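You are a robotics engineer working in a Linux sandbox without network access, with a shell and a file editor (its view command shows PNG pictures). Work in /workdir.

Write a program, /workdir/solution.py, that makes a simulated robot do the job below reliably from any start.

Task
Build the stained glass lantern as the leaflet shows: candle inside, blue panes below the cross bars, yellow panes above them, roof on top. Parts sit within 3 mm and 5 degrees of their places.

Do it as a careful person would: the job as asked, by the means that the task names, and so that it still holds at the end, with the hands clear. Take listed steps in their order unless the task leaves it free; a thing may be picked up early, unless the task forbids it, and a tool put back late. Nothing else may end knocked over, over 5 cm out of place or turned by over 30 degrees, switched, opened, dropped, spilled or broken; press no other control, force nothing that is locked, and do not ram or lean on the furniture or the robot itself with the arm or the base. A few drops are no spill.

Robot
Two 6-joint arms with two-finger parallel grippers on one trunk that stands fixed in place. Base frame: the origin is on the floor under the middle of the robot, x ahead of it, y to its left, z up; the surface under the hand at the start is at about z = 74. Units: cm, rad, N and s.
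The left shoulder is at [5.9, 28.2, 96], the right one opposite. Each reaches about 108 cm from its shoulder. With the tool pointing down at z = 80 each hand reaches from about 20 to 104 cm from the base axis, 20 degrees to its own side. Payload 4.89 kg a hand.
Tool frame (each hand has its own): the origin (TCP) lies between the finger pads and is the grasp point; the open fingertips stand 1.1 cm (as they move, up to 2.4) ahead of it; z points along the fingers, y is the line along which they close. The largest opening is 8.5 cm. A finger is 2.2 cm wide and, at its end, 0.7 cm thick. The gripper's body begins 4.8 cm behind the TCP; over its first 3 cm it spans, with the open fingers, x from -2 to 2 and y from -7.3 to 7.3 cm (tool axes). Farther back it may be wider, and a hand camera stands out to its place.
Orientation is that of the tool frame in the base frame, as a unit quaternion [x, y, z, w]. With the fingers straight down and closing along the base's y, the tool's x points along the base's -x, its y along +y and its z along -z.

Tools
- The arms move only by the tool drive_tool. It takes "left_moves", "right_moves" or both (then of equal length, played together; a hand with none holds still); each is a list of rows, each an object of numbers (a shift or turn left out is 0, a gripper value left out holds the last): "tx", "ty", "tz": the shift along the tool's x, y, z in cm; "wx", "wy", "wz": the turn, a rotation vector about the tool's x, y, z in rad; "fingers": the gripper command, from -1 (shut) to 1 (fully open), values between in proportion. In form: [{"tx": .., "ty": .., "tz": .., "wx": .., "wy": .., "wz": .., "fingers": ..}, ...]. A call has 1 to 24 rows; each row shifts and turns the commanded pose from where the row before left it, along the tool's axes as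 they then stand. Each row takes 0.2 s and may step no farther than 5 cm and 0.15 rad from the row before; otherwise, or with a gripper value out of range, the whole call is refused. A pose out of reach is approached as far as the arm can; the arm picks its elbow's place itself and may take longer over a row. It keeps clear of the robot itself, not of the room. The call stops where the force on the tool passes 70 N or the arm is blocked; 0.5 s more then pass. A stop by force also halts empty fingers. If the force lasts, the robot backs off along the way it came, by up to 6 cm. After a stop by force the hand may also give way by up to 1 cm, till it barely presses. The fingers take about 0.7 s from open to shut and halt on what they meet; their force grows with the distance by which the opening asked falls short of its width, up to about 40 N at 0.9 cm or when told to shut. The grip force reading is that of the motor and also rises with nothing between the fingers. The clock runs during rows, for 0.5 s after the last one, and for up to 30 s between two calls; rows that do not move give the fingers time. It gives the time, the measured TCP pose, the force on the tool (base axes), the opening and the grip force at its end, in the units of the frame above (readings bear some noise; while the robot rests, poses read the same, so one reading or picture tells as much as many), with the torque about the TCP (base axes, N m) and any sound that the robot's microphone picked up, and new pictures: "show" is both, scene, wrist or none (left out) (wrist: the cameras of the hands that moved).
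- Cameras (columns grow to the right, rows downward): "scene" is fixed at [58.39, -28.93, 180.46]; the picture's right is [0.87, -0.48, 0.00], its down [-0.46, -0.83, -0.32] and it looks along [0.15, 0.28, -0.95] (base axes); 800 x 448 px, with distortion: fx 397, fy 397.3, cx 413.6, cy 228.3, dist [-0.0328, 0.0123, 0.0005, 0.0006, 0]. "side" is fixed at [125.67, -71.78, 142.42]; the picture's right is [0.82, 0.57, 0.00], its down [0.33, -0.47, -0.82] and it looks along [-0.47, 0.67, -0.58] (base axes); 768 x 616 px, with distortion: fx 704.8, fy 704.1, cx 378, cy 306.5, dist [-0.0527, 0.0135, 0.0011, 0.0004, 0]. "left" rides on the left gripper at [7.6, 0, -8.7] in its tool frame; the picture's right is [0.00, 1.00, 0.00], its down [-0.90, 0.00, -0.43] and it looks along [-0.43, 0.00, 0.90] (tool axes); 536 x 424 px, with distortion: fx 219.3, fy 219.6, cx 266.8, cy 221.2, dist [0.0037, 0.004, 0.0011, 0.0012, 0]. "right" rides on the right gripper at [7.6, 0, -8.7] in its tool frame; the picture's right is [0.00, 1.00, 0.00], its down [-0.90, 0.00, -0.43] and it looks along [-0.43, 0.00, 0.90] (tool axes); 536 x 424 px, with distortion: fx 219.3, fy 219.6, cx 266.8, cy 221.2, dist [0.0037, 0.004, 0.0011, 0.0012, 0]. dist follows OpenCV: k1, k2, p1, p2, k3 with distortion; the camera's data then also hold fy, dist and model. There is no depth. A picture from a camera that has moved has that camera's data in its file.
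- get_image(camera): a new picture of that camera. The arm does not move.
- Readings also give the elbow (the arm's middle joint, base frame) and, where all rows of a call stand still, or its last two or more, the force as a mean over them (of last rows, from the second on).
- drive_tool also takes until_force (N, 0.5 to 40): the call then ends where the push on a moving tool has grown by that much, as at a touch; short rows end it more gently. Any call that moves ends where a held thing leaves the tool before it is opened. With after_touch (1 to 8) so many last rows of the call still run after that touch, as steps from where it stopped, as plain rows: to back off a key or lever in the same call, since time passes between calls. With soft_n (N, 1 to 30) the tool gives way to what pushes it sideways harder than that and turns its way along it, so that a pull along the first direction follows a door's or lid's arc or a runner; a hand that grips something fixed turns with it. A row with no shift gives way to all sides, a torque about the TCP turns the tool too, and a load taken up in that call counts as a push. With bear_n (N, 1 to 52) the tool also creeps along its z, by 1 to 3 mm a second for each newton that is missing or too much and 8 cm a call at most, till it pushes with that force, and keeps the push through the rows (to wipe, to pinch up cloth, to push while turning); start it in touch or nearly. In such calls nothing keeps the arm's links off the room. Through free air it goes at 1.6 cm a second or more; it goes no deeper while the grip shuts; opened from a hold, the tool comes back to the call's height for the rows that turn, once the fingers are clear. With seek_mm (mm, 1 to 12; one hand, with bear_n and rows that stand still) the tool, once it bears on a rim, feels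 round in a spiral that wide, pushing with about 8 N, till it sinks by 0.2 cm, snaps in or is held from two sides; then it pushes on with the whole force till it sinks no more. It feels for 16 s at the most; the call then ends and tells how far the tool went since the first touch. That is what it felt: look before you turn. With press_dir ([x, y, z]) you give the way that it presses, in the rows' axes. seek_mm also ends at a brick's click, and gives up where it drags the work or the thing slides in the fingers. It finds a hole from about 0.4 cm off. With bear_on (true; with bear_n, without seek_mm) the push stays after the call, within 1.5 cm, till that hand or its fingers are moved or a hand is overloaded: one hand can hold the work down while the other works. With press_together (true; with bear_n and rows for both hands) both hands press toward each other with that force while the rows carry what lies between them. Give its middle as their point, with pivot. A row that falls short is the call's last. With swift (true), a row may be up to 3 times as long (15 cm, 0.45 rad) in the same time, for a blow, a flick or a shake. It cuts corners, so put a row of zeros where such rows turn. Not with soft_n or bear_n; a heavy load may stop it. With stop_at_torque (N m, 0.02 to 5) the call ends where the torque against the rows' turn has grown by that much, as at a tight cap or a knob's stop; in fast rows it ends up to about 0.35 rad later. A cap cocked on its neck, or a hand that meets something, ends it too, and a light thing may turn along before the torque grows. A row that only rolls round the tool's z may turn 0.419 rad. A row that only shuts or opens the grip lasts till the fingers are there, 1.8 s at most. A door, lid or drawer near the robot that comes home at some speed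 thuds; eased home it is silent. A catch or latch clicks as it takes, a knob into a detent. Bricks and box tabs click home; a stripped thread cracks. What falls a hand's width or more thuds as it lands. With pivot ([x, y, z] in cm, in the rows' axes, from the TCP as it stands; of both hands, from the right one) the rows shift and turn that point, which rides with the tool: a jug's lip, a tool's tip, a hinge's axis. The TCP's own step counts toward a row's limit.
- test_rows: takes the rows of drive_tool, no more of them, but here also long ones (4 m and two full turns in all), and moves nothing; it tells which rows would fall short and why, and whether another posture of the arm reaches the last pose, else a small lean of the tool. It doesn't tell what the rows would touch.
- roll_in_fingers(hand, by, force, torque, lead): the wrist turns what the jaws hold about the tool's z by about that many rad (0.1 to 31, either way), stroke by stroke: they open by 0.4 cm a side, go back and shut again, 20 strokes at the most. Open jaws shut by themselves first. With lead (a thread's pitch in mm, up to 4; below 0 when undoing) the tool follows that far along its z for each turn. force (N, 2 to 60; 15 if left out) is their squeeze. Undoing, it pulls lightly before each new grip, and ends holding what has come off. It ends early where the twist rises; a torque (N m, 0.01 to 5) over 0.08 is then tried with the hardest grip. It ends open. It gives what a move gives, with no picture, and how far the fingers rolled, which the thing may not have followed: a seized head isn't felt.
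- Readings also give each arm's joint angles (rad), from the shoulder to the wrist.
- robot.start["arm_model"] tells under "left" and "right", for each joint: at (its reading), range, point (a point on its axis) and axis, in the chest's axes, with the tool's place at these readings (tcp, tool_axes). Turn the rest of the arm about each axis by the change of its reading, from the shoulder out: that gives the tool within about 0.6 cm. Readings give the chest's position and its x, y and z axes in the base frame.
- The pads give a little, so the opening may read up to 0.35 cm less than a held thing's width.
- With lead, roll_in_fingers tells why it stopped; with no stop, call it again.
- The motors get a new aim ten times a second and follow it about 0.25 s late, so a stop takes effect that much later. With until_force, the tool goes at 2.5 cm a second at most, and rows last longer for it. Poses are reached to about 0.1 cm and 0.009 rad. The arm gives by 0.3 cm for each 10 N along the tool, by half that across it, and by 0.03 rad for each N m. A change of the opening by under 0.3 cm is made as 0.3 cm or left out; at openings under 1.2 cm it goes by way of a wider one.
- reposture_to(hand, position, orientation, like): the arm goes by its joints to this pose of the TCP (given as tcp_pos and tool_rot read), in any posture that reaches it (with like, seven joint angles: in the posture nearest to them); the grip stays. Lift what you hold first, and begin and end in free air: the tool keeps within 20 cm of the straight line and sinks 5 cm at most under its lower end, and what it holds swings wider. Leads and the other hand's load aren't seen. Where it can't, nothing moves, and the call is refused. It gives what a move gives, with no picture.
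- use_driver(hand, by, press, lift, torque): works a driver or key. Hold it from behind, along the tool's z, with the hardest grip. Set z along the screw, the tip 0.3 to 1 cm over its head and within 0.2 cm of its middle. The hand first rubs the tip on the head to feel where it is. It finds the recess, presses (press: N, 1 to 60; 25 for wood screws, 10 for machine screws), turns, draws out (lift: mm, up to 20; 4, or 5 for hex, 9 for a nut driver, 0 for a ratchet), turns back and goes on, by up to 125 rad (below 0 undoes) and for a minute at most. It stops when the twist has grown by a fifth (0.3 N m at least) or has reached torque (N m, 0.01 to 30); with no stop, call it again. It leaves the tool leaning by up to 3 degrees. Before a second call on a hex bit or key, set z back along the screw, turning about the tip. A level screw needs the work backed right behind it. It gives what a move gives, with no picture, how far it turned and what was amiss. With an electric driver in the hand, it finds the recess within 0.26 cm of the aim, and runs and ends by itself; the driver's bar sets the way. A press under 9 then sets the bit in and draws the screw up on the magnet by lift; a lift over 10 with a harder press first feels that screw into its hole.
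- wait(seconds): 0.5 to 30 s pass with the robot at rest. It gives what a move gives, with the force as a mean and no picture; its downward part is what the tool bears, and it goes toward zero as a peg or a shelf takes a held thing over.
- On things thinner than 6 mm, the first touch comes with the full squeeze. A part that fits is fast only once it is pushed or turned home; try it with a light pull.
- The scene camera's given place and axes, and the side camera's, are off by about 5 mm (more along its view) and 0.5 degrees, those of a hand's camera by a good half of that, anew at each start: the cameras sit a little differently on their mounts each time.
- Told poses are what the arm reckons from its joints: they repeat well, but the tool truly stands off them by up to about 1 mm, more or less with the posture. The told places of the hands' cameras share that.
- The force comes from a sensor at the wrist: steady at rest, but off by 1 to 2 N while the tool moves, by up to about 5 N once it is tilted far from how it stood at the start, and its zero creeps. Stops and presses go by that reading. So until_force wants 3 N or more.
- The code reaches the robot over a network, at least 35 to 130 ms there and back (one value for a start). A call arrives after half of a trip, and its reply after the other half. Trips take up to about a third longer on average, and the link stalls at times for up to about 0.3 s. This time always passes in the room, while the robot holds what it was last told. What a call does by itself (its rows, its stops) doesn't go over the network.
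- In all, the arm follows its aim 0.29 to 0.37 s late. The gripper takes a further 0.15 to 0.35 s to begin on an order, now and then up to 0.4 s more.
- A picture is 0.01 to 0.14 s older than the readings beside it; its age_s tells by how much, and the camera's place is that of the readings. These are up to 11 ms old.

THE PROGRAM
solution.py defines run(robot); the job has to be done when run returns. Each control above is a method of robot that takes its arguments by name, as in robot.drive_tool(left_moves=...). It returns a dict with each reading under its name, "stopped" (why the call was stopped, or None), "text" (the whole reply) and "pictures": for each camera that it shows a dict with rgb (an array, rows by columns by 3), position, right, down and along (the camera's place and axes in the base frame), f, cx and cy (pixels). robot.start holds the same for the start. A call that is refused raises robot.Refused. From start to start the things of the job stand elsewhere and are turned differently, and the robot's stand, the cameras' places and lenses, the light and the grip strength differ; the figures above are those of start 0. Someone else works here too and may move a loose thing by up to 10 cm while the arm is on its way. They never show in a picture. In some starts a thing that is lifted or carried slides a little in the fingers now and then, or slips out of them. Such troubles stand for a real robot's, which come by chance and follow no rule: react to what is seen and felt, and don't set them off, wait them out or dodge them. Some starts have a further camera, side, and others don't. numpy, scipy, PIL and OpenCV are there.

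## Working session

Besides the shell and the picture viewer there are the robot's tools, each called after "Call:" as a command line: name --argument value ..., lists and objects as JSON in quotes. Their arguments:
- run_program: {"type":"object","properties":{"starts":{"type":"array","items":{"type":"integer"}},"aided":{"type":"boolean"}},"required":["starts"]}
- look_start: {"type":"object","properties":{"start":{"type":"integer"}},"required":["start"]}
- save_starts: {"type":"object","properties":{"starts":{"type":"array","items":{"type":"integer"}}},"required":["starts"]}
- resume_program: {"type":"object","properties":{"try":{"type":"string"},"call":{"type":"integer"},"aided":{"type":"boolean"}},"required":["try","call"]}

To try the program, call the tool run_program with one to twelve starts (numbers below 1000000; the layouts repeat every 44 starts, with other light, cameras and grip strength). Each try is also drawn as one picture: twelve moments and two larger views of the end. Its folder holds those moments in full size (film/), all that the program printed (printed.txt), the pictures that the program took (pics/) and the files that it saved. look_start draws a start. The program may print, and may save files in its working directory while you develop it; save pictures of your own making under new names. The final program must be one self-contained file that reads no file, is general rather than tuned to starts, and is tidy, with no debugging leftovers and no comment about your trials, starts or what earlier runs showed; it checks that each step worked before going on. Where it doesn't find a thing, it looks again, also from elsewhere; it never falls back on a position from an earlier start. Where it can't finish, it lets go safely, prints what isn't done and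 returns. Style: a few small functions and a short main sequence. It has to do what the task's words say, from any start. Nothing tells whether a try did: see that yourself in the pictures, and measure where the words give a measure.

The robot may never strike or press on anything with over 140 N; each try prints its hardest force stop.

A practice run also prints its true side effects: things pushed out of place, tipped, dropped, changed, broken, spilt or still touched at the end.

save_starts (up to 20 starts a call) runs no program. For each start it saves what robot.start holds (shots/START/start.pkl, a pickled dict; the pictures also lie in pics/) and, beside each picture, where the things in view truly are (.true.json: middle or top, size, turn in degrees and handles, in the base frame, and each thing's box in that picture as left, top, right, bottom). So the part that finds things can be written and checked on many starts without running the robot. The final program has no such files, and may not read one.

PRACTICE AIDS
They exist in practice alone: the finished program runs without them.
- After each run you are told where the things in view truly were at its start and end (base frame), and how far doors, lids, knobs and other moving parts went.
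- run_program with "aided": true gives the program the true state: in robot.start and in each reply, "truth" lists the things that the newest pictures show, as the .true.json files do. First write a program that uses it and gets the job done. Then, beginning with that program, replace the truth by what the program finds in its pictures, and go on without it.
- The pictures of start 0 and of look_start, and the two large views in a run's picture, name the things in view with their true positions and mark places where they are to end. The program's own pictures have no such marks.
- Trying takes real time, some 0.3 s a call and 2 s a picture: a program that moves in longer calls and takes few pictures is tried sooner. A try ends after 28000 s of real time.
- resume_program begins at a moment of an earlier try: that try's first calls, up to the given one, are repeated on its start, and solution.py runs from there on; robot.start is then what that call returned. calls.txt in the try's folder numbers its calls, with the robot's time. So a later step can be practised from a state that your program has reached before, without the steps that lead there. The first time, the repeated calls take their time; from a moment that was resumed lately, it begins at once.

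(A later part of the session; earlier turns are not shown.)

```bash
cd /workdir/dev; ls -la; wc -l p*.py; cat p0_head.py p1_shapes.py
```

```text
total 236
drwxr-xr-x 2 agent agent  4096 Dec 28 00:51 .
drwxr-xr-x 7 agent agent  4096 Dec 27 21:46 ..
-rw-r--r-- 1 agent agent   674 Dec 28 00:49 build.py
-rw-r--r-- 1 agent agent  2374 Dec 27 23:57 dbg.py
-rw-r--r-- 1 agent agent  2563 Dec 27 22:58 dims.py
-rw-r--r-- 1 agent agent  1060 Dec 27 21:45 e1.py
-rw-r--r-- 1 agent agent  1012 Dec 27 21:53 e2.py
-rw-r--r-- 1 agent agent  1816 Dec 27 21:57 e3.py
-rw-r--r-- 1 agent agent  2300 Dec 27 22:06 e4.py
-rw-r--r-- 1 agent agent  1305 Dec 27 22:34 e5.py
-rw-r--r-- 1 agent agent    54 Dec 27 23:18 e6.py
-rw-r--r-- 1 agent agent  3876 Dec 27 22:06 lib0.py
-rw-r--r-- 1 agent agent  1365 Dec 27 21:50 m1.py
-rw-r--r-- 1 agent agent   796 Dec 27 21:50 m2.py
-rw-r--r-- 1 agent agent   528 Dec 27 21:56 m3.py
-rw-r--r-- 1 agent agent  1582 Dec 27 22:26 m4.py
-rw-r--r-- 1 agent agent   514 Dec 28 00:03 m5.py
-rw-r--r-- 1 agent agent   533 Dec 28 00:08 m6.py
-rw-r--r-- 1 agent agent  3593 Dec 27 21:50 meas.py
-rw-r--r-- 1 agent agent  2299 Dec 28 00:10 mock.py
-rw-r--r-- 1 agent agent   176 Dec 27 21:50 mountR0.npy
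-rw-r--r-- 1 agent agent  3282 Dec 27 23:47 off.py
-rw-r--r-- 1 agent agent   994 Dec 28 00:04 p0_head.py
-rw-r--r-- 1 agent agent  9308 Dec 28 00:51 p1_shapes.py
-rw-r--r-- 1 agent agent 12932 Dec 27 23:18 p2_vision.py
-rw-r--r-- 1 agent agent  9582 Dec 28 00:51 p3_arm.py
-rw-r--r-- 1 agent agent 15161 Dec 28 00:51 p4_task.py
-rw-r--r-- 1 agent agent 17406 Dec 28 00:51 p5_build.py
-rw-r--r-- 1 agent agent  1819 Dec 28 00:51 rm.py
-rw-r--r-- 1 agent agent  1207 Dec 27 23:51 rs.py
-rw-r--r-- 1 agent agent   327 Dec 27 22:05 sh.py
-rw-r--r-- 1 agent agent  1988 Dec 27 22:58 t1.py
-rw-r--r-- 1 agent agent  1314 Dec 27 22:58 t2.py
-rw-r--r-- 1 agent agent  2806 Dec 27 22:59 t3.py
-rw-r--r-- 1 agent agent  3048 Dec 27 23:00 t4.py
-rw-r--r-- 1 agent agent  3094 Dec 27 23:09 t5.py
-rw-r--r-- 1 agent agent   593 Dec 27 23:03 t6.py
-rw-r--r-- 1 agent agent   240 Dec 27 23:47 v1.py
-rw-r--r-- 1 agent agent   700 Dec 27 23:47 v2.py
-rw-r--r-- 1 agent agent  1174 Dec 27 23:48 v3.py
-rw-r--r-- 1 agent agent   576 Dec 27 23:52 v4.py
-rw-r--r-- 1 agent agent   474 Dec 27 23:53 v5.py
-rw-r--r-- 1 agent agent   728 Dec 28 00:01 v6.py
-rw-r--r-- 1 agent agent  1344 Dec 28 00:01 v7.py
-rw-r--r-- 1 agent agent   451 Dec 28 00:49 vs.py
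   28 p0_head.py
  173 p1_shapes.py
  225 p2_vision.py
  200 p3_arm.py
  273 p4_task.py
  347 p5_build.py
 1246 total
"""Builds the stained glass lantern.

Every part has a small solid model. The models are found in the hand cameras' pictures, and the
same models serve to plan grips and free paths. The right hand does the assembly; the left hand
brings what lies out of its reach and watches each fit from the side. Units: cm, rad, N.
"""
from collections import namedtuple
from contextlib import contextmanager
from functools import cached_property, lru_cache
from itertools import islice, product, takewhile

import cv2
import numpy as np
from numpy.linalg import inv, norm
from scipy.ndimage import map_coordinates
from scipy.sparse.csgraph import dijkstra
from scipy.spatial.transform import Rotation

TABLE = 74.0
QUARTER = np.pi / 2
GREY, DARK, WHITE, BRASS, COPPER, BLUE, YELLOW, PLY, STEEL = range(9)
BLUER = {GREY: 1, DARK: 1, WHITE: 1, BRASS: -1, COPPER: -1, BLUE: 1, YELLOW: -1, PLY: 1}  # than the wood around


class Setback(Exception):
    """A step did not work out; it may be tried again."""


# ---------------------------------------------------------------- poses and solids

def pose(place=(0, 0, 0), turn=(0, 0, 0)):
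    T = np.eye(4)
    T[:3, :3], T[:3, 3] = Rotation.from_rotvec(turn).as_matrix(), place
    return T


def flat(x=0, y=0, z=0, yaw=0):
    """An upright pose, or an array of them."""
    x, y, z, yaw = np.broadcast_arrays(x, y, z, yaw)
    c, s, zero = np.cos(yaw), np.sin(yaw), 0.0 * x
    return np.stack([c, -s, zero, x, s, c, zero, y, zero, zero, zero + 1, z, zero, zero, zero, zero + 1], -1).reshape(*x.shape, 4, 4)


def around(T, pivot, shifts, turns):
    """The pose shifted over a level grid and turned about an upright through the pivot."""
    x, y, yaw = (a.ravel() for a in np.meshgrid(shifts, shifts, turns))
    return flat(x + pivot[0], y + pivot[1], 0, yaw) @ flat(-pivot[0], -pivot[1]) @ T


def carry(T, points):
    return points @ T[:3, :3].T + T[:3, 3]


def turn_of(T):
    return Rotation.from_matrix(T[:3, :3]).as_rotvec()


def unit(v):
    return v / np.maximum(norm(v, axis=-1, keepdims=True), 1e-9)


def box(hx, hy, z0, z1, x=0, y=0, top=None, **looks):
    """A box between two heights; top = (hx, hy, x, y) gives it another upper face."""
    corners = np.array([[1, -1], [1, 1], [-1, 1], [-1, -1]])
    tx, ty, *middle = top or (hx, hy, x, y)
    return dict(low=np.c_[corners * (hx, hy) + (x, y), [z0] * 4],
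                high=np.c_[corners * (tx, ty) + middle, [z1] * 4], **looks)


def drum(radius, z0, z1, sides=24, **looks):
    a = np.arange(sides) * 2 * np.pi / sides
    circle = radius * np.c_[np.cos(a), np.sin(a)]
    return dict(low=np.c_[circle, [z0] * sides], high=np.c_[circle, [z1] * sides], **looks)


class Shape:
    """Convex solids, with points along their edges and on their faces.

    A solid's "edges" names those that show well in pictures (low, high, side), "colour" its
    colour class; a "hollow" one is a recess, of which only the rim counts.
    """

    def __init__(self, *solids, step=0.4):
        planes, edges, spots = [], [], []
        for solid in solids:
            low, high, shown = solid["low"], solid["high"], solid.get("edges", "low high side")
            sides = unit(np.cross(np.roll(low, -1, 0) - low, high - low))
            up, round_ = np.array([0, 0, 1.0]), len(low) > 4
            if not solid.get("hollow"):
                normals = np.vstack([sides, up, -up])
                planes.append(np.c_[normals, (normals * np.vstack([low, high[0], low[0]])).sum(1)])
            for i, side in enumerate(sides):
                j = (i + 1) % len(low)
                for name, a, b, one, other in (("low", low[i], low[j], side, -up),
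                                               ("high", high[i], high[j], 0.01 * side - up if solid.get("hollow") else side, up),
                                               ("side", low[i], high[i], side, sides[i - 1])):
                    count = max(1 + (len(low) == 4), round(norm(b - a) / step))
                    outline = solid.get("outline", False) or (round_ and name == "side")
                    along = unit(b - a) * (-1 if np.cross(one, other) @ (b - a) < 0 else 1)
                    edges += [[*(a + (b - a) * (k + 0.5) / count), *along, *one, *other, name in shown, outline,
                               BLUER.get(solid.get("colour"), 0)] for k in range(count)]
                if "colour" in solid and i % max(1, len(low) // 8) == 0:
                    for u, v in product((0.2, 0.5, 0.8)[round_:3 - round_], (0.25, 0.7)):
                        foot, head = low[i] + u * (low[j] - low[i]), high[i] + u * (high[j] - high[i])
                        spots.append([*(foot + v * (head - foot)), *side, solid["colour"]])
                    for face, normal in ((high, up), (low, -up)):
                        spots.append([*(0.7 * face[i] + 0.3 * face.mean(0)), *normal, solid["colour"]])
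        self.planes, self.starts = np.vstack(planes), np.cumsum([0] + [len(p) for p in planes[:-1]])
        self.corners = [np.vstack([s["low"], s["high"]]) for s in solids if not s.get("hollow")]
        edges = np.array(edges)
        self.points = np.vstack([edges[:, :3], *self.corners])
        self.edges = edges[(edges[:, 12] > 0) & (self.distance(edges[:, :3]) > -0.03)]
        spots = np.array(spots).reshape(-1, 7)
        self.spots = spots[self.distance(spots[:, :3] + 0.05 * spots[:, 3:6]) > 0]
        self.middle = (self.points.min(0) + self.points.max(0)) / 2
        self.half = np.ptp(self.points, axis=0) / 2

    def distance(self, points):
        """How far the points lie outside the shape, at least."""
        beyond = points @ self.planes[:, :3].T - self.planes[:, 3]
        return np.maximum.reduceat(beyond, self.starts, axis=1).min(1)

    def hides(self, eye, points, swell):
        """Which lines of sight from the eye to the points pass through the swollen shape."""
        room = self.planes[:, 3] + swell - self.planes[:, :3] @ eye
        rate = (points - eye) @ self.planes[:, :3].T + 1e-12
        enter = np.maximum.reduceat(np.where(rate < 0, room / rate, 0), self.starts, axis=1)
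        leave = np.minimum.reduceat(np.where(rate > 0, room / rate, 1), self.starts, axis=1)
        return ((enter < leave) & (leave * norm(points - eye, axis=1)[:, None] > 2)).any(1)

    def facing(self, edges, eyes):
        """Which edge points each eye can see, and which way round those on the outline run."""
        one, other = (eyes @ edges[:, k:k + 3].T > (edges[:, :3] * edges[:, k:k + 3]).sum(1) for k in (6, 9))
        return np.where(edges[:, 13] > 0, one ^ other, one | other), one.astype(np.float32) - other


class Thing:
    def __init__(self, name, shape, T):
        self.name, self.shape, self.T = name, shape, T

    @property
    def middle(self):
        return carry(self.T, self.shape.middle)

    def gap(self, other, within=2.0):
        """The clearance between two things, counted up to `within`."""
        least = within
        if norm(self.middle - other.middle) < norm(self.shape.half) + norm(other.shape.half) + within:
            for a, b in ((self, other), (other, self)):
                points = carry(inv(b.T) @ a.T, a.shape.points)
                points = points[(abs(points - b.shape.middle) < b.shape.half + within).all(1)]
                least = b.shape.distance(points).min(initial=least)
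        return least


# ---------------------------------------------------------------- the parts and the gripper

CORNERS = [(3.8, 3.8), (-3.8, 3.8), (-3.8, -3.8), (3.8, -3.8)]
SIDES = [(3.8, 0, QUARTER), (0, 3.8, 0), (-3.8, 0, QUARTER), (0, -3.8, 0)]
FLOOR = 0.6
PANE_SLOTS = list(product((-7.8, -2.6, 2.6, 7.8), (0, 9.2)))
POST_SLOTS = list(product((-6, 1), (-10.8, -4)))

FOOT = Shape(box(5.8, 5.8, 0, 0.7, edges="high", colour=DARK),
             *[box(1.13, 1.13, 0.7, 3.0, x, y, edges="side") for x, y in CORNERS],
             *[box(half, half, 2, z, x, y, edges="high", hollow=True) for x, y in CORNERS for half, z in ((1.13, 3.2), (0.71, 3.05))],
             *[box(*((0.8, 2.67) if x else (2.67, 0.8)), 0.7, 3.14, x, y, edges="high") for x, y, _ in SIDES],
             drum(2.54, 0.7, 3.2, 32, edges="high"), drum(2.06, 2, 3.2, 32, edges="high", hollow=True))
SLEEVE = Shape(drum(2.0, 0, 2.8, colour=BRASS), drum(1.74, 2, 2.8, edges="high", hollow=True))
CANDLE = Shape(drum(1.69, 0, 4.6, colour=WHITE), drum(0.4, 4.6, 6.4, 8, edges=""))
POST = Shape(box(0.7, 0.7, 0, 15, colour=STEEL),
             *[box(*half, 0, 15, edges="side") for half in ((0.701, 0.24), (0.24, 0.701))])
BAR = Shape(box(2.9, 0.45, 0, 1.0, colour=GREY), *[box(0.29, 0.15, 0, 1.0, x, outline=True) for x in (-3.16, 3.16)], step=0.3)
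PANES = {colour: Shape(box(3.45, 0.15, 0, 5.4, outline=True, colour=colour)) for colour in (BLUE, YELLOW)}
ROOF = Shape(box(4.9, 4.9, 0, 1.15, edges=""), box(5.42, 5.42, 1.15, 4.0, top=(0.9, 0.9, 0, 0), edges="low side", colour=COPPER),
             drum(1.05, 4.0, 6.3, edges="high"))
TRAY = Shape(box(10.1, 13.6, 0, FLOOR, edges=""), box(10.1, 13.6, 0, 0.75, edges="high", colour=PLY, hollow=True),
             *[box(0.2, 14, 0, 0.95, x, 0, edges="") for x in (-10.3, 10.3)],
             *[box(10.1, 0.2, 0, 0.95, 0, y, edges="") for y in (-13.8, 13.8)], step=0.6)
PLATE, TOWER = Shape(box(5.8, 5.8, 0, 0.8)), Shape(box(4.6, 4.6, 0, 16))
PANE_HOLDER, POST_HOLDER = Shape(box(3.9, 0.5, 0, 1.3)), Shape(box(1.15, 1.15, 0, 2.5))


def tips(opening):
    """How far the fingertips stand ahead of the TCP."""
    return np.interp(opening, [0, 1.5, 3, 4.5, 6, 7.3, 8.5], [2.4, 2.4, 2.33, 2.17, 1.9, 1.55, 1.1])


@lru_cache(None)
def gripper(opening):
    end, solids = tips(opening), []
    for side in (-1, 1):
        pad = side * opening / 2
        solids += [box(1.1, 0.35, end - 0.7, end, 0, pad + side * 0.35),
                   box(1.1, 0.68, end - 3.75, end - 0.7, 0, pad + side * 0.68),
                   box(1.5, 1.55, end - 4.4, end - 3.4, 0, pad + side * 1.55, top=(1.45, 0.7, 0, pad + side * 0.7)),
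                   box(2.0, 3.3, -7.0, end - 4.4, 0, side * (3.2 + opening / 10), top=(2.0, 1.6, 0, pad + side * 1.6))]
    return Shape(*solids, box(2.0, 6.5, -9, -7), box(2.0, 4.0, -7, -4.8), drum(3.8, -18, -8.5, 8), drum(5.4, -30, -18, 8),
                 box(1.4, 1.7, -12.7, -8.7, -3.9), box(3.2, 1.7, -13, -8.4, 6.9), step=0.8)
```

```bash
cd /workdir/dev; cat p2_vision.py p3_arm.py
```

```text
# ---------------------------------------------------------------- seeing

def ramp(value, none, full):
    return np.clip((value - none) / (full - none), 0, 1)


def slopes_of(image):
    return [cv2.Sobel(image, cv2.CV_32F, *order) / 8 for order in ((1, 0), (0, 1))]


class View:
    """One picture of a hand camera, freed of distortion, with the camera's pose."""

    def __init__(self, picture, arm, hands):
        self.arm, self.hands = arm, hands
        axes = Rotation.from_matrix(np.transpose([picture[k] for k in ("right", "down", "along")]))
        self.told = pose(picture["position"], axes.as_rotvec())
        self.T = self.told @ arm.mount
        self.focal = np.array([picture["f"], picture.get("fy", picture["f"])])
        self.centre = np.array([picture["cx"], picture["cy"]]) - 0.5
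        K = np.diag([*self.focal, 1.0])
        K[:2, 2] = self.centre
        self.size = np.array(picture["rgb"].shape[1::-1])
        maps = cv2.initUndistortRectifyMap(K, np.array(picture.get("dist", [0.0] * 5)), None, K, tuple(self.size), cv2.CV_32FC1)
        self.rgb = cv2.remap(picture["rgb"].astype(np.float32), *maps, cv2.INTER_CUBIC, borderMode=cv2.BORDER_REPLICATE).clip(0, 255)

    def pixels(self, points):
        local = (points - self.T[:3, 3]) @ self.T[:3, :3]
        return local[..., :2] / np.maximum(local[..., 2:], 0.5) * self.focal + self.centre

    def within(self, pixels, border=4):
        return ((pixels > border) & (pixels < self.size - 1 - border)).all(-1)

    @cached_property
    def smooth(self):
        return cv2.GaussianBlur(np.sqrt(self.rgb + 10), (0, 0), 0.6)

    @cached_property
    def lines(self):
        """At each pixel: how surely an edge passes (a vector at twice its angle), and where it gets bluer."""
        gx, gy = slopes_of(self.smooth)
        xx, yy, xy = (cv2.GaussianBlur((a * b).sum(2), (0, 0), 0.7) for a, b in ((gx, gx), (gy, gy), (gx, gy)))
        bluer = np.dstack(slopes_of(cv2.GaussianBlur(self.tints[..., 1], (0, 0), 0.8)))
        crest = (xx + yy) / (cv2.dilate(xx + yy, np.ones((3, 3))) + 1e-6)
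        return np.dstack([np.dstack([xx - yy, 2 * xy]) * (crest ** 2 / (xx + yy + 0.06))[..., None],
                          bluer / np.sqrt((bluer ** 2).sum(2, keepdims=True) + 0.0002)])

    @cached_property
    def tints(self):
        """Redness, blueness and brightness at each pixel."""
        red, green, blue = cv2.split(np.log(cv2.GaussianBlur(self.rgb, (0, 0), 1) + 8))
        return np.dstack([red - green, blue - green, green])

    def table_tint(self):
        points = np.array(list(product(np.arange(68, 104.0), np.arange(-56, 28.0), [TABLE])))
        u, v = self.pixels(points).T.astype(int).clip(0, self.size[:, None] - 1)
        return np.median(self.tints[v, u][self.uncovered([])[v, u] > 0], axis=0)

    @cached_property
    def colours(self):
        """How well each pixel suits each colour class, judged against the table's wood."""
        red, blue, light = cv2.split(self.tints - np.float32([*self.arm.wood, 0]))
        off_wood = np.hypot(red, blue)[:self.size[1] * 2 // 3]
        light = light - np.median(light[:len(off_wood)][off_wood < max(0.06, np.percentile(off_wood, 5))])
        rust = red + blue / 2
        return np.dstack([ramp(blue - 0.3 * light.clip(0, 0.3), -0.05, 0.15) * ramp(blue, 0.45, 0.35),
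                          ramp(light, 0, -0.5) * ramp(blue, -0.15, 0.1) * ramp(blue, 0.45, 0.35),
                          ramp(light, -0.3, 0.45) * ramp(blue, 0.03, 0.2),
                          ramp(blue, -0.2, -0.45) * ramp(light, 0.2, -0.2) * ramp(rust, 0.12, 0),
                          ramp(rust, 0.06, 0.18) * ramp(blue, 0.2, 0.05),
                          ramp(blue, 0.3, 0.5),
                          ramp(blue, -0.15, -0.35) * ramp(light, -0.7, -0.3) * ramp(rust, 0.05, -0.05),
                          ramp(blue, 0.03, 0.1) * ramp(light, -0.3, 0.1) * ramp(blue, 0.45, 0.35),
                          ramp(blue, -0.25, 0.2) * ramp(blue, 0.45, 0.35)])

    def uncovered(self, things):
        """1 where neither a hand nor one of the things fills the picture."""
        mask = np.zeros(self.size[::-1], np.float32)
        mask[3:-3, 3:-3] = 1
        for thing in [*things, *self.hands]:
            for corners in thing.shape.corners[thing.name in ("tray", "surroundings"):]:
                points = carry(thing.T, corners)
                if ((points - self.T[:3, 3]) @ self.T[:3, 2]).min() > 1:
                    outline = cv2.convexHull(self.pixels(points).round().astype(np.int32))
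                    cv2.polylines(cv2.fillConvexPoly(mask, outline, 0), [outline], True, 0, 3)
        return mask

    def edges_of(self, thing, things):
        """The thing's edge points in plain sight and their directions, in the base frame."""
        eye, shape = self.T[:3, 3], thing.shape
        edges = shape.edges[shape.facing(shape.edges, carry(inv(thing.T), eye))[0]]
        points = carry(thing.T, edges[:, :3])
        seen = self.within(self.pixels(points), 7)
        for other in {thing, *things, *self.hands}:
            if seen.any() and other.name != "surroundings":
                swell = 0.15 if other in self.hands else -0.03
                back = inv(other.T)
                seen[seen] = ~other.shape.hides(carry(back, eye), carry(back, points[seen]), swell)
        return points[seen], edges[seen, 3:6] @ thing.T[:3, :3].T

    def match(self, points, directions, radius):
        """Looks across each edge point for the picture's edge: offsets, weights and slopes."""
        at = self.pixels(points)
        along = unit(self.pixels(points + 0.01 * directions) - at)
        across = along[:, ::-1] * (1, -1)
        steps = np.arange(-radius - 0.75, radius + 0.8, 0.25)
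        grid = at[:, None, None] + steps[:, None, None] * across[:, None, None] + [[-1], [0], [1]] * along[:, None, None]
        profile = np.stack([map_coordinates(self.smooth[..., c], [grid[..., 1], grid[..., 0]], order=1, mode="nearest")
                            for c in range(3)], -1).mean(2)
        rise = norm(profile[:, 4:] - profile[:, :-4], axis=2)
        before, here, after, steps = rise[:, :-2], rise[:, 1:-1], rise[:, 2:], steps[3:-3]
        peaks = np.where((here >= before) & (here >= after), here, 0)
        best = np.arange(len(at)), np.argmax(peaks * np.exp(-0.5 * (steps / radius) ** 2), 1)
        bend = np.minimum(before[best] - 2 * here[best] + after[best], -1e-6)
        offsets = steps[best[1]] + 0.125 * np.clip((before[best] - after[best]) / bend, -1, 1)
        slopes = np.stack([((self.pixels(points + 0.01 * axis) - at) * across).sum(1) for axis in np.eye(3)], 1) / 0.01
        return offsets, np.clip(peaks[best] / 0.5 - 0.2, 0, 1), slopes


class Play:
    """Room for things or cameras to move as one, with its spread along and about a frame's axes."""

    def __init__(self, members, spread, frame=None):
        self.members, self.spread, self.frame, self.moved = members, np.array(spread) + 1e-5, frame, np.zeros(6)

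    def frame_of(self, member):
        return member.T if self.frame is None else self.frame


def fit(fitted, views, plays, things, radii=(3, 2, 1.5, 1.5)):
    """Moves the plays' members until the fitted things' edges lie on those in the pictures."""
    spread = np.concatenate([play.spread for play in plays])
    for radius in radii:
        rows, offsets, weights = [np.zeros((0, len(spread)))], [[]], [[]]
        for view, thing in product(views, fitted):
            points, directions = view.edges_of(thing, things)
            offset, weight, slopes = view.match(points, directions, radius)
            row = np.zeros((len(points), len(plays), 6))
            for (k, play), (member, sign) in product(enumerate(plays), ((thing, 1), (view, -1))):
                if member in play.members:
                    F = play.frame_of(member)
                    row[:, k] += sign * np.hstack([slopes @ F[:3, :3], np.cross(points - F[:3, 3], slopes) @ F[:3, :3]])
            rows.append(row.reshape(len(points), len(spread)))
            offsets.append(offset)
            weights.append(weight)
        J, offsets, weights = np.vstack(rows), np.concatenate(offsets), np.concatenate(weights)
        moved, step = np.concatenate([play.moved for play in plays]), np.zeros(len(spread))
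        for scale in (radius, radius / 2, radius / 3, radius / 3):
            JW = J.T * (weights / (1 + ((offsets - J @ step) / scale) ** 2))
            step = np.linalg.solve(JW @ J + np.diag(spread ** -2), JW @ offsets - moved / spread ** 2)
        for play, change in zip(plays, step.reshape(-1, 6)):
            play.moved = play.moved + change
            for member in play.members:
                F = play.frame_of(member)
                member.T = F @ pose(change[:3], change[3:]) @ inv(F) @ member.T


class Search:
    """Rates poses of a shape by the edges and colours that the known things leave unexplained."""

    def __init__(self, views, things):
        self.views, self.maps = views, {}
        self.masks = [view.uncovered(things) for view in views]

    def line_maps(self, blur):
        if blur not in self.maps:
            self.maps[blur] = [cv2.GaussianBlur(view.lines * mask[..., None], (0, 0), blur)
                               for view, mask in zip(self.views, self.masks)]
        return self.maps[blur]

    def rate(self, shape, poses, blur=0.5, edges=120):
        edges, spots = shape.edges[::1 + len(shape.edges) // edges], shape.spots[::1 + len(shape.spots) // 150]
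        classes, sums = spots[:, 6].astype(int), np.zeros((6, len(poses)))
        for view, mask, lines in zip(self.views, self.masks, self.line_maps(blur)):
            chosen = np.flatnonzero(view.within(view.pixels(poses[:, :3] @ np.r_[shape.middle, 1]), 0))
            for part in np.array_split(chosen, 1 + len(chosen) // 1500):
                M = np.float32(inv(view.T) @ poses[part])[:, :3]
                eyes = -np.einsum("kji,kj->ki", M[..., :3], M[..., 3])
                (x, y, z), at = self.project(view, M, edges)
                dx, dy, dz = np.moveaxis(M[..., :3] @ np.float32(edges[:, 3:6].T), 1, 0)
                nx, ny = y * dz - z * dy, z * dx - x * dz
                length = np.sqrt(nx * nx + ny * ny) + 1e-6
                nx, ny, line = nx / length, ny / length, lines[at]
                seen, side = shape.facing(edges, eyes)
                weight, side, counted = seen * length / (z * z + 100), side * edges[:, 14], 0.85 * mask[at] + 0.15
                _, at = self.project(view, M, spots)
                shown = mask[at] * (unit(eyes - shape.middle) @ spots[:, 3:6].T).clip(0)
                sums[:, part] += [term.sum(1) for term in (
                    weight * (line[..., 0] * (nx * nx - ny * ny) + line[..., 1] * 2 * nx * ny), weight * counted,
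                    weight * -side * (line[..., 2] * nx + line[..., 3] * ny), weight * abs(side) * counted,
                    shown * view.colours[(*at, classes)], shown)]
        edge, outline, colour = sums[0::2] / (sums[1::2] + [[0.05], [0.05], [0.5]])
        return np.sqrt(edge.clip(0) * (outline if edges[:, 14].any() else edge).clip(0)) * (0.3 + 0.7 * colour)

    @staticmethod
    def project(view, M, rows):
        x, y, z = np.moveaxis(M[..., :3] @ np.float32(rows[:, :3].T) + M[..., 3:], 1, 0)
        z = z.clip(1)
        return (x, y, z), tuple((c / z * float(view.focal[k]) + float(view.centre[k] + 0.5)).astype(np.int32).clip(0, view.size[k] - 1)
                                for k, c in ((1, y), (0, x)))

    def best(self, shape, poses, step, tries=3):
        """The best separate matches near the given poses, which lie a step apart: [(rating, pose)]."""
        rating, middles, found = self.rate(shape, poses, 2.5 * step, 60), poses[:, :3] @ np.r_[shape.middle, 1], []
        while len(found) < tries and rating.max(initial=0) > 0:
            T = poses[rating.argmax()]
            rating[rating.argmax()] = 0
            for fine, blur in ((step, 2.5 * step), (step / 2, 1.2), (step / 4, 0.8)):
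                shifts = fine * np.arange(-2, 3)
                near = around(T, carry(T, shape.middle), shifts, shifts / norm(shape.half) / 1.5)
                scores = self.rate(shape, near, blur)
                T = near[scores.argmax()]
            rating[(abs(carry(inv(T), middles) - shape.middle) < 1.4 * shape.half + step).all(1)] = 0
            found.append((scores.max(), T))
        return sorted(found, key=lambda match: -match[0])

    def tinted(self, colour, points):
        """How well the pictures suit a colour class at the points."""
        total, count = np.zeros(len(points)), 0.3
        for view, mask in zip(self.views, self.masks):
            u, v = view.pixels(points).T.astype(int).clip(0, view.size[:, None] - 1)
            total, count = total + mask[v, u] * cv2.blur(view.colours[..., colour], (3, 3))[v, u], count + mask[v, u]
        return total / count


# ---------------------------------------------------------------- moving

DOWN = np.diag([-1.0, 1, -1, 1])
CAMERA = np.array([7.6, 0, -8.7])
OPEN = 8.5
MARGIN = 1.3


def pointing(x=0, y=0, z=0, yaw=0, lean=0):
    """A tool pose that points down and leans about its closing line."""
    return flat(x, y, z, yaw) @ DOWN @ pose(turn=(0, lean, 0))


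def raised(T, height):
    return flat(z=height) @ T


def split(T):
    """A tool pose as place, swing away from straight down, and twist about the upright."""
    swing = unit(np.cross((0, 0, -1), T[:3, 2])) * np.arccos(np.clip(-T[2, 2], -1, 1))
    upright = pose(turn=-swing) @ T @ DOWN
    return np.r_[T[:3, 3], swing[:2], np.arctan2(upright[1, 0], upright[0, 0])]


def joined(rows):
    """The tool poses that split into these rows."""
    poses = flat(*rows[:, :3].T, rows[:, 5]) @ DOWN
    poses[:, :3, :3] = Rotation.from_rotvec(rows[:, [3, 4, 4]] * (1, 1, 0)).as_matrix() @ poses[:, :3, :3]
    return list(poses)


def between(start, end, step, turn=0.13):
    """Evenly spaced tool poses after start, up to end."""
    a, b = split(start), split(end)
    count = int(max(norm((b - a)[:3]) / step, norm((b - a)[3:]) / turn)) + 1
    return joined(a + (b - a) * np.arange(1, count + 1)[:, None] / count)


class Arm:
    def __init__(self, robot, side, things):
        self.robot, self.side, self.things = robot, side, things
        model = robot.start["arm_model"][side]
        self.base = np.add(robot.start["chest position"], model["point"][0])
        self.offset = 13.3 if side == "right" else -13.3
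        self.other = self.held = self.hold = None
        self.mount, self.wood = np.eye(4), None
        self.read(robot.start)
        self.aim = self.T

    def read(self, reply):
        self.T = pose(reply[self.side + "_tcp_pos"], Rotation.from_quat(reply[self.side + "_tool_rot"]).as_rotvec())
        self.opening, self.force = reply[self.side + "_width"], np.array(reply[self.side + "_wrist_force"])
        if self.held:
            self.held.T = self.T @ self.hold

    def hand(self, T=None, opening=None):
        opening = self.opening if opening is None else opening
        return Thing("hand", gripper(round(min(max(opening, 0), OPEN), 1)), self.T if T is None else T)

    def look(self):
        picture = self.robot.get_image(camera=self.side)["pictures"][self.side]
        view = View(picture, self, [self.hand(), self.other.hand()])
        DBG.view(view, picture)  #D
        return view

    def joints(self, T):
        """The reach left over at this tool pose (below 0: none), and the places of the wrist's joints."""
        wrist = T[:3, 3] - 24.2 * T[:3, 2]
        x, y, _ = wrist - self.base
        heading = np.arctan2(y, x) - np.arcsin(self.offset / max(np.hypot(x, y), 14))
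        across = np.array([-np.sin(heading), np.cos(heading), 0])
        link = np.cross(T[:3, 2], across)
        elbow_side = wrist - 10 * unit(link)
        forearm = elbow_side - self.offset * across
        awkward = norm(link) < 0.4 or T[:3, 0] @ unit(link) > 0.95 or abs(split(T)[5]) > 2.6
        return -1 if awkward else 81.3 - norm(forearm - self.base), np.array([wrist, elbow_side, forearm])

    def room(self, T, opening=None, without=(), loaded=False):
        """The clearance of the arm at this tool pose, counted up to 2 cm; below 0 if out of reach."""
        spare, joints = self.joints(T)
        if spare < 0:
            return -9
        hand, other = self.hand(T, opening), self.other.hand()
        movers = [hand] + [Thing("load", self.held.shape, T @ self.hold) for _ in range(bool(loaded and self.held))]
        least = min(joints[:, 2].min() - TABLE - 8, hand.gap(other, 4.5) - 2.5,
                    norm(joints[:, None] - self.other.joints(self.other.T)[1], axis=2).min() - 14,
                    *[carry(m.T, m.shape.points)[:, 2].min() - TABLE for m in movers])
        for thing in self.things:
            if thing is not self.held and thing not in without and least > -0.5:
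                least = min(least, *[m.gap(thing) for m in movers])
                if thing.shape.half[2] > 4:
                    least = min(least, thing.shape.distance(carry(inv(thing.T), joints)).min() - 6.5)
        return least

    def fits(self, T, opening, rise, without=(), least=0.08):
        """Whether the hand can come straight down to this pose from `rise` above it."""
        heights = np.r_[0, np.linspace(rise, 0, int(rise / 2.5) + 1, endpoint=False)]
        return (self.joints(raised(T, rise))[0] > 10 * least
                and all(self.room(raised(T, h), opening, without) > least + 0.02 * h for h in heights))

    def drive(self, poses, **options):
        """Leads the tool through the poses; tells whether it got to the last one without a stop."""
        for first in range(0, len(poses), 24):
            line = [self.aim, *poses[first:first + 24]]
            steps = [inv(a) @ b for a, b in zip(line, line[1:])]
            rows = [dict(zip(("tx", "ty", "tz", "wx", "wy", "wz"), map(float, (*s[:3, 3], *turn_of(s))))) for s in steps]
            reply = self.robot.drive_tool(**{self.side + "_moves": rows}, **options)
            self.read(reply)
            self.aim = line[-1]
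            DBG.drive(self, reply, options)  #D
            if reply["stopped"] or "out of reach" in reply["text"]:
                self.aim = self.T
                return False
        return True

    def move(self, goal, step=4.8):
        self.follow(between(self.aim, goal, step))

    def follow(self, poses):
        self.drive(poses)
        self.check_hold()
        if norm(self.T[:3, 3] - poses[-1][:3, 3]) > 1:
            raise Setback(f"the {self.side} hand was stopped on its way")

    def check_hold(self):
        if self.held and self.opening < self.width - min(0.5, 0.6 * self.width):
            part, self.held = self.held, None
            self.things.remove(part)
            raise Setback(f"the {part.name} slipped out of the {self.side} hand")

    def lower(self, legs, force=4):
        """Goes down along (pose, step) legs until something is touched; gives the height left to go."""
        poses = [self.aim]
        for goal, step in legs:
            poses += between(poses[-1], goal, step)
        aimed = poses[-1]
        if not self.drive(poses[1:], until_force=force):
            self.aim = raised(aimed, self.T[2, 3] - aimed[2, 3])
        self.check_hold()
        return self.T[2, 3] - aimed[2, 3]

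    def settle(self, goal, point, within):
        """Comes down on the pose so that a point of the tool frame stands as exactly as the arm allows."""
        for _ in range(4):
            self.aim = self.T
            self.follow(between(self.aim, raised(goal, 0.4), 1.5) + between(raised(goal, 0.4), goal, 0.25))
            miss = carry(self.T, point) - carry(goal, point)
            if norm(miss[:2]) < within:
                break
        DBG.note("   settle miss", miss, _)  #D

    def grip(self, opening):
        self.read(self.robot.drive_tool(**{self.side + "_moves": [{"fingers": 2 * opening / OPEN - 1}]}))
        DBG.note("   grip", self.side, opening, "->", self.opening, "F", self.force)  #D

    def travel(self, goal, opening=None):
        """Goes to the pose by the lowest free way, and then has the opening asked for."""
        if opening is not None and opening < self.opening - 0.3:
            self.grip(opening)
        for T in self.route(goal):
            self.move(T, 3.5 if self.held else 4.8)
        if opening is not None and opening > self.opening + 0.3:
            self.grip(opening)

    def route(self, goal):
        """The corners of a short free way, picked from poses straight above both ends and scattered between them."""
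        ends = [(T, min(MARGIN, self.room(T, loaded=True)) - 0.2) for T in (self.aim, goal)]

        def free(T):
            wanted = min(MARGIN, *[least + 0.12 * norm((T - end)[:3, 3]) for end, least in ends])
            return self.room(T, loaded=True) > max(wanted, -0.4)

        def passable(a, b):
            poses = between(a, b, 1.3, 0.12)
            return all(map(free, poses[3::4] + poses[1::4] + poses[::2]))

        if passable(self.aim, goal):
            return [goal]
        first, last = ([end, *takewhile(lambda T: self.room(T, loaded=True) > least, between(end, raised(end, 24), 2))] for end, least in ends)
        a, b, random = split(self.aim), split(goal), np.random.default_rng(0)
        scattered = a + (b - a) * random.uniform(-0.3, 1.3, (240, 1)).clip(0, 1) + random.normal((-3, 0, 5, 0, 0, 0), (8, 8, 6, 0.1, 0.1, 0.3), (240, 6))
        nodes = first + last + list(filter(free, joined(scattered)))
        places = np.array([split(T) for T in nodes]) * (1, 1, 1.3, 12, 12, 6)
        cost, sure = norm(places[:, None] - places, axis=2) + 5, np.zeros((len(nodes),) * 2, bool)
        end = len(first)
        sure[:end, :end] = sure[end:end + len(last), end:end + len(last)] = True
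        for _ in range(2500):
            following, way = dijkstra(cost, indices=end, return_predecessors=True)[1], [0]
            while following[way[-1]] >= 0:
                way.append(following[way[-1]])
            for i, j in zip(way, way[1:]):
                if not sure[i, j] and not passable(nodes[i], nodes[j]):
                    cost[i, j] = cost[j, i] = 0
                    break
                sure[i, j] = sure[j, i] = True
            else:
                if way[-1] == end:
                    return [nodes[i] for i in way[1:]]
                break
        raise Setback(f"the {self.side} hand finds no free way")
```

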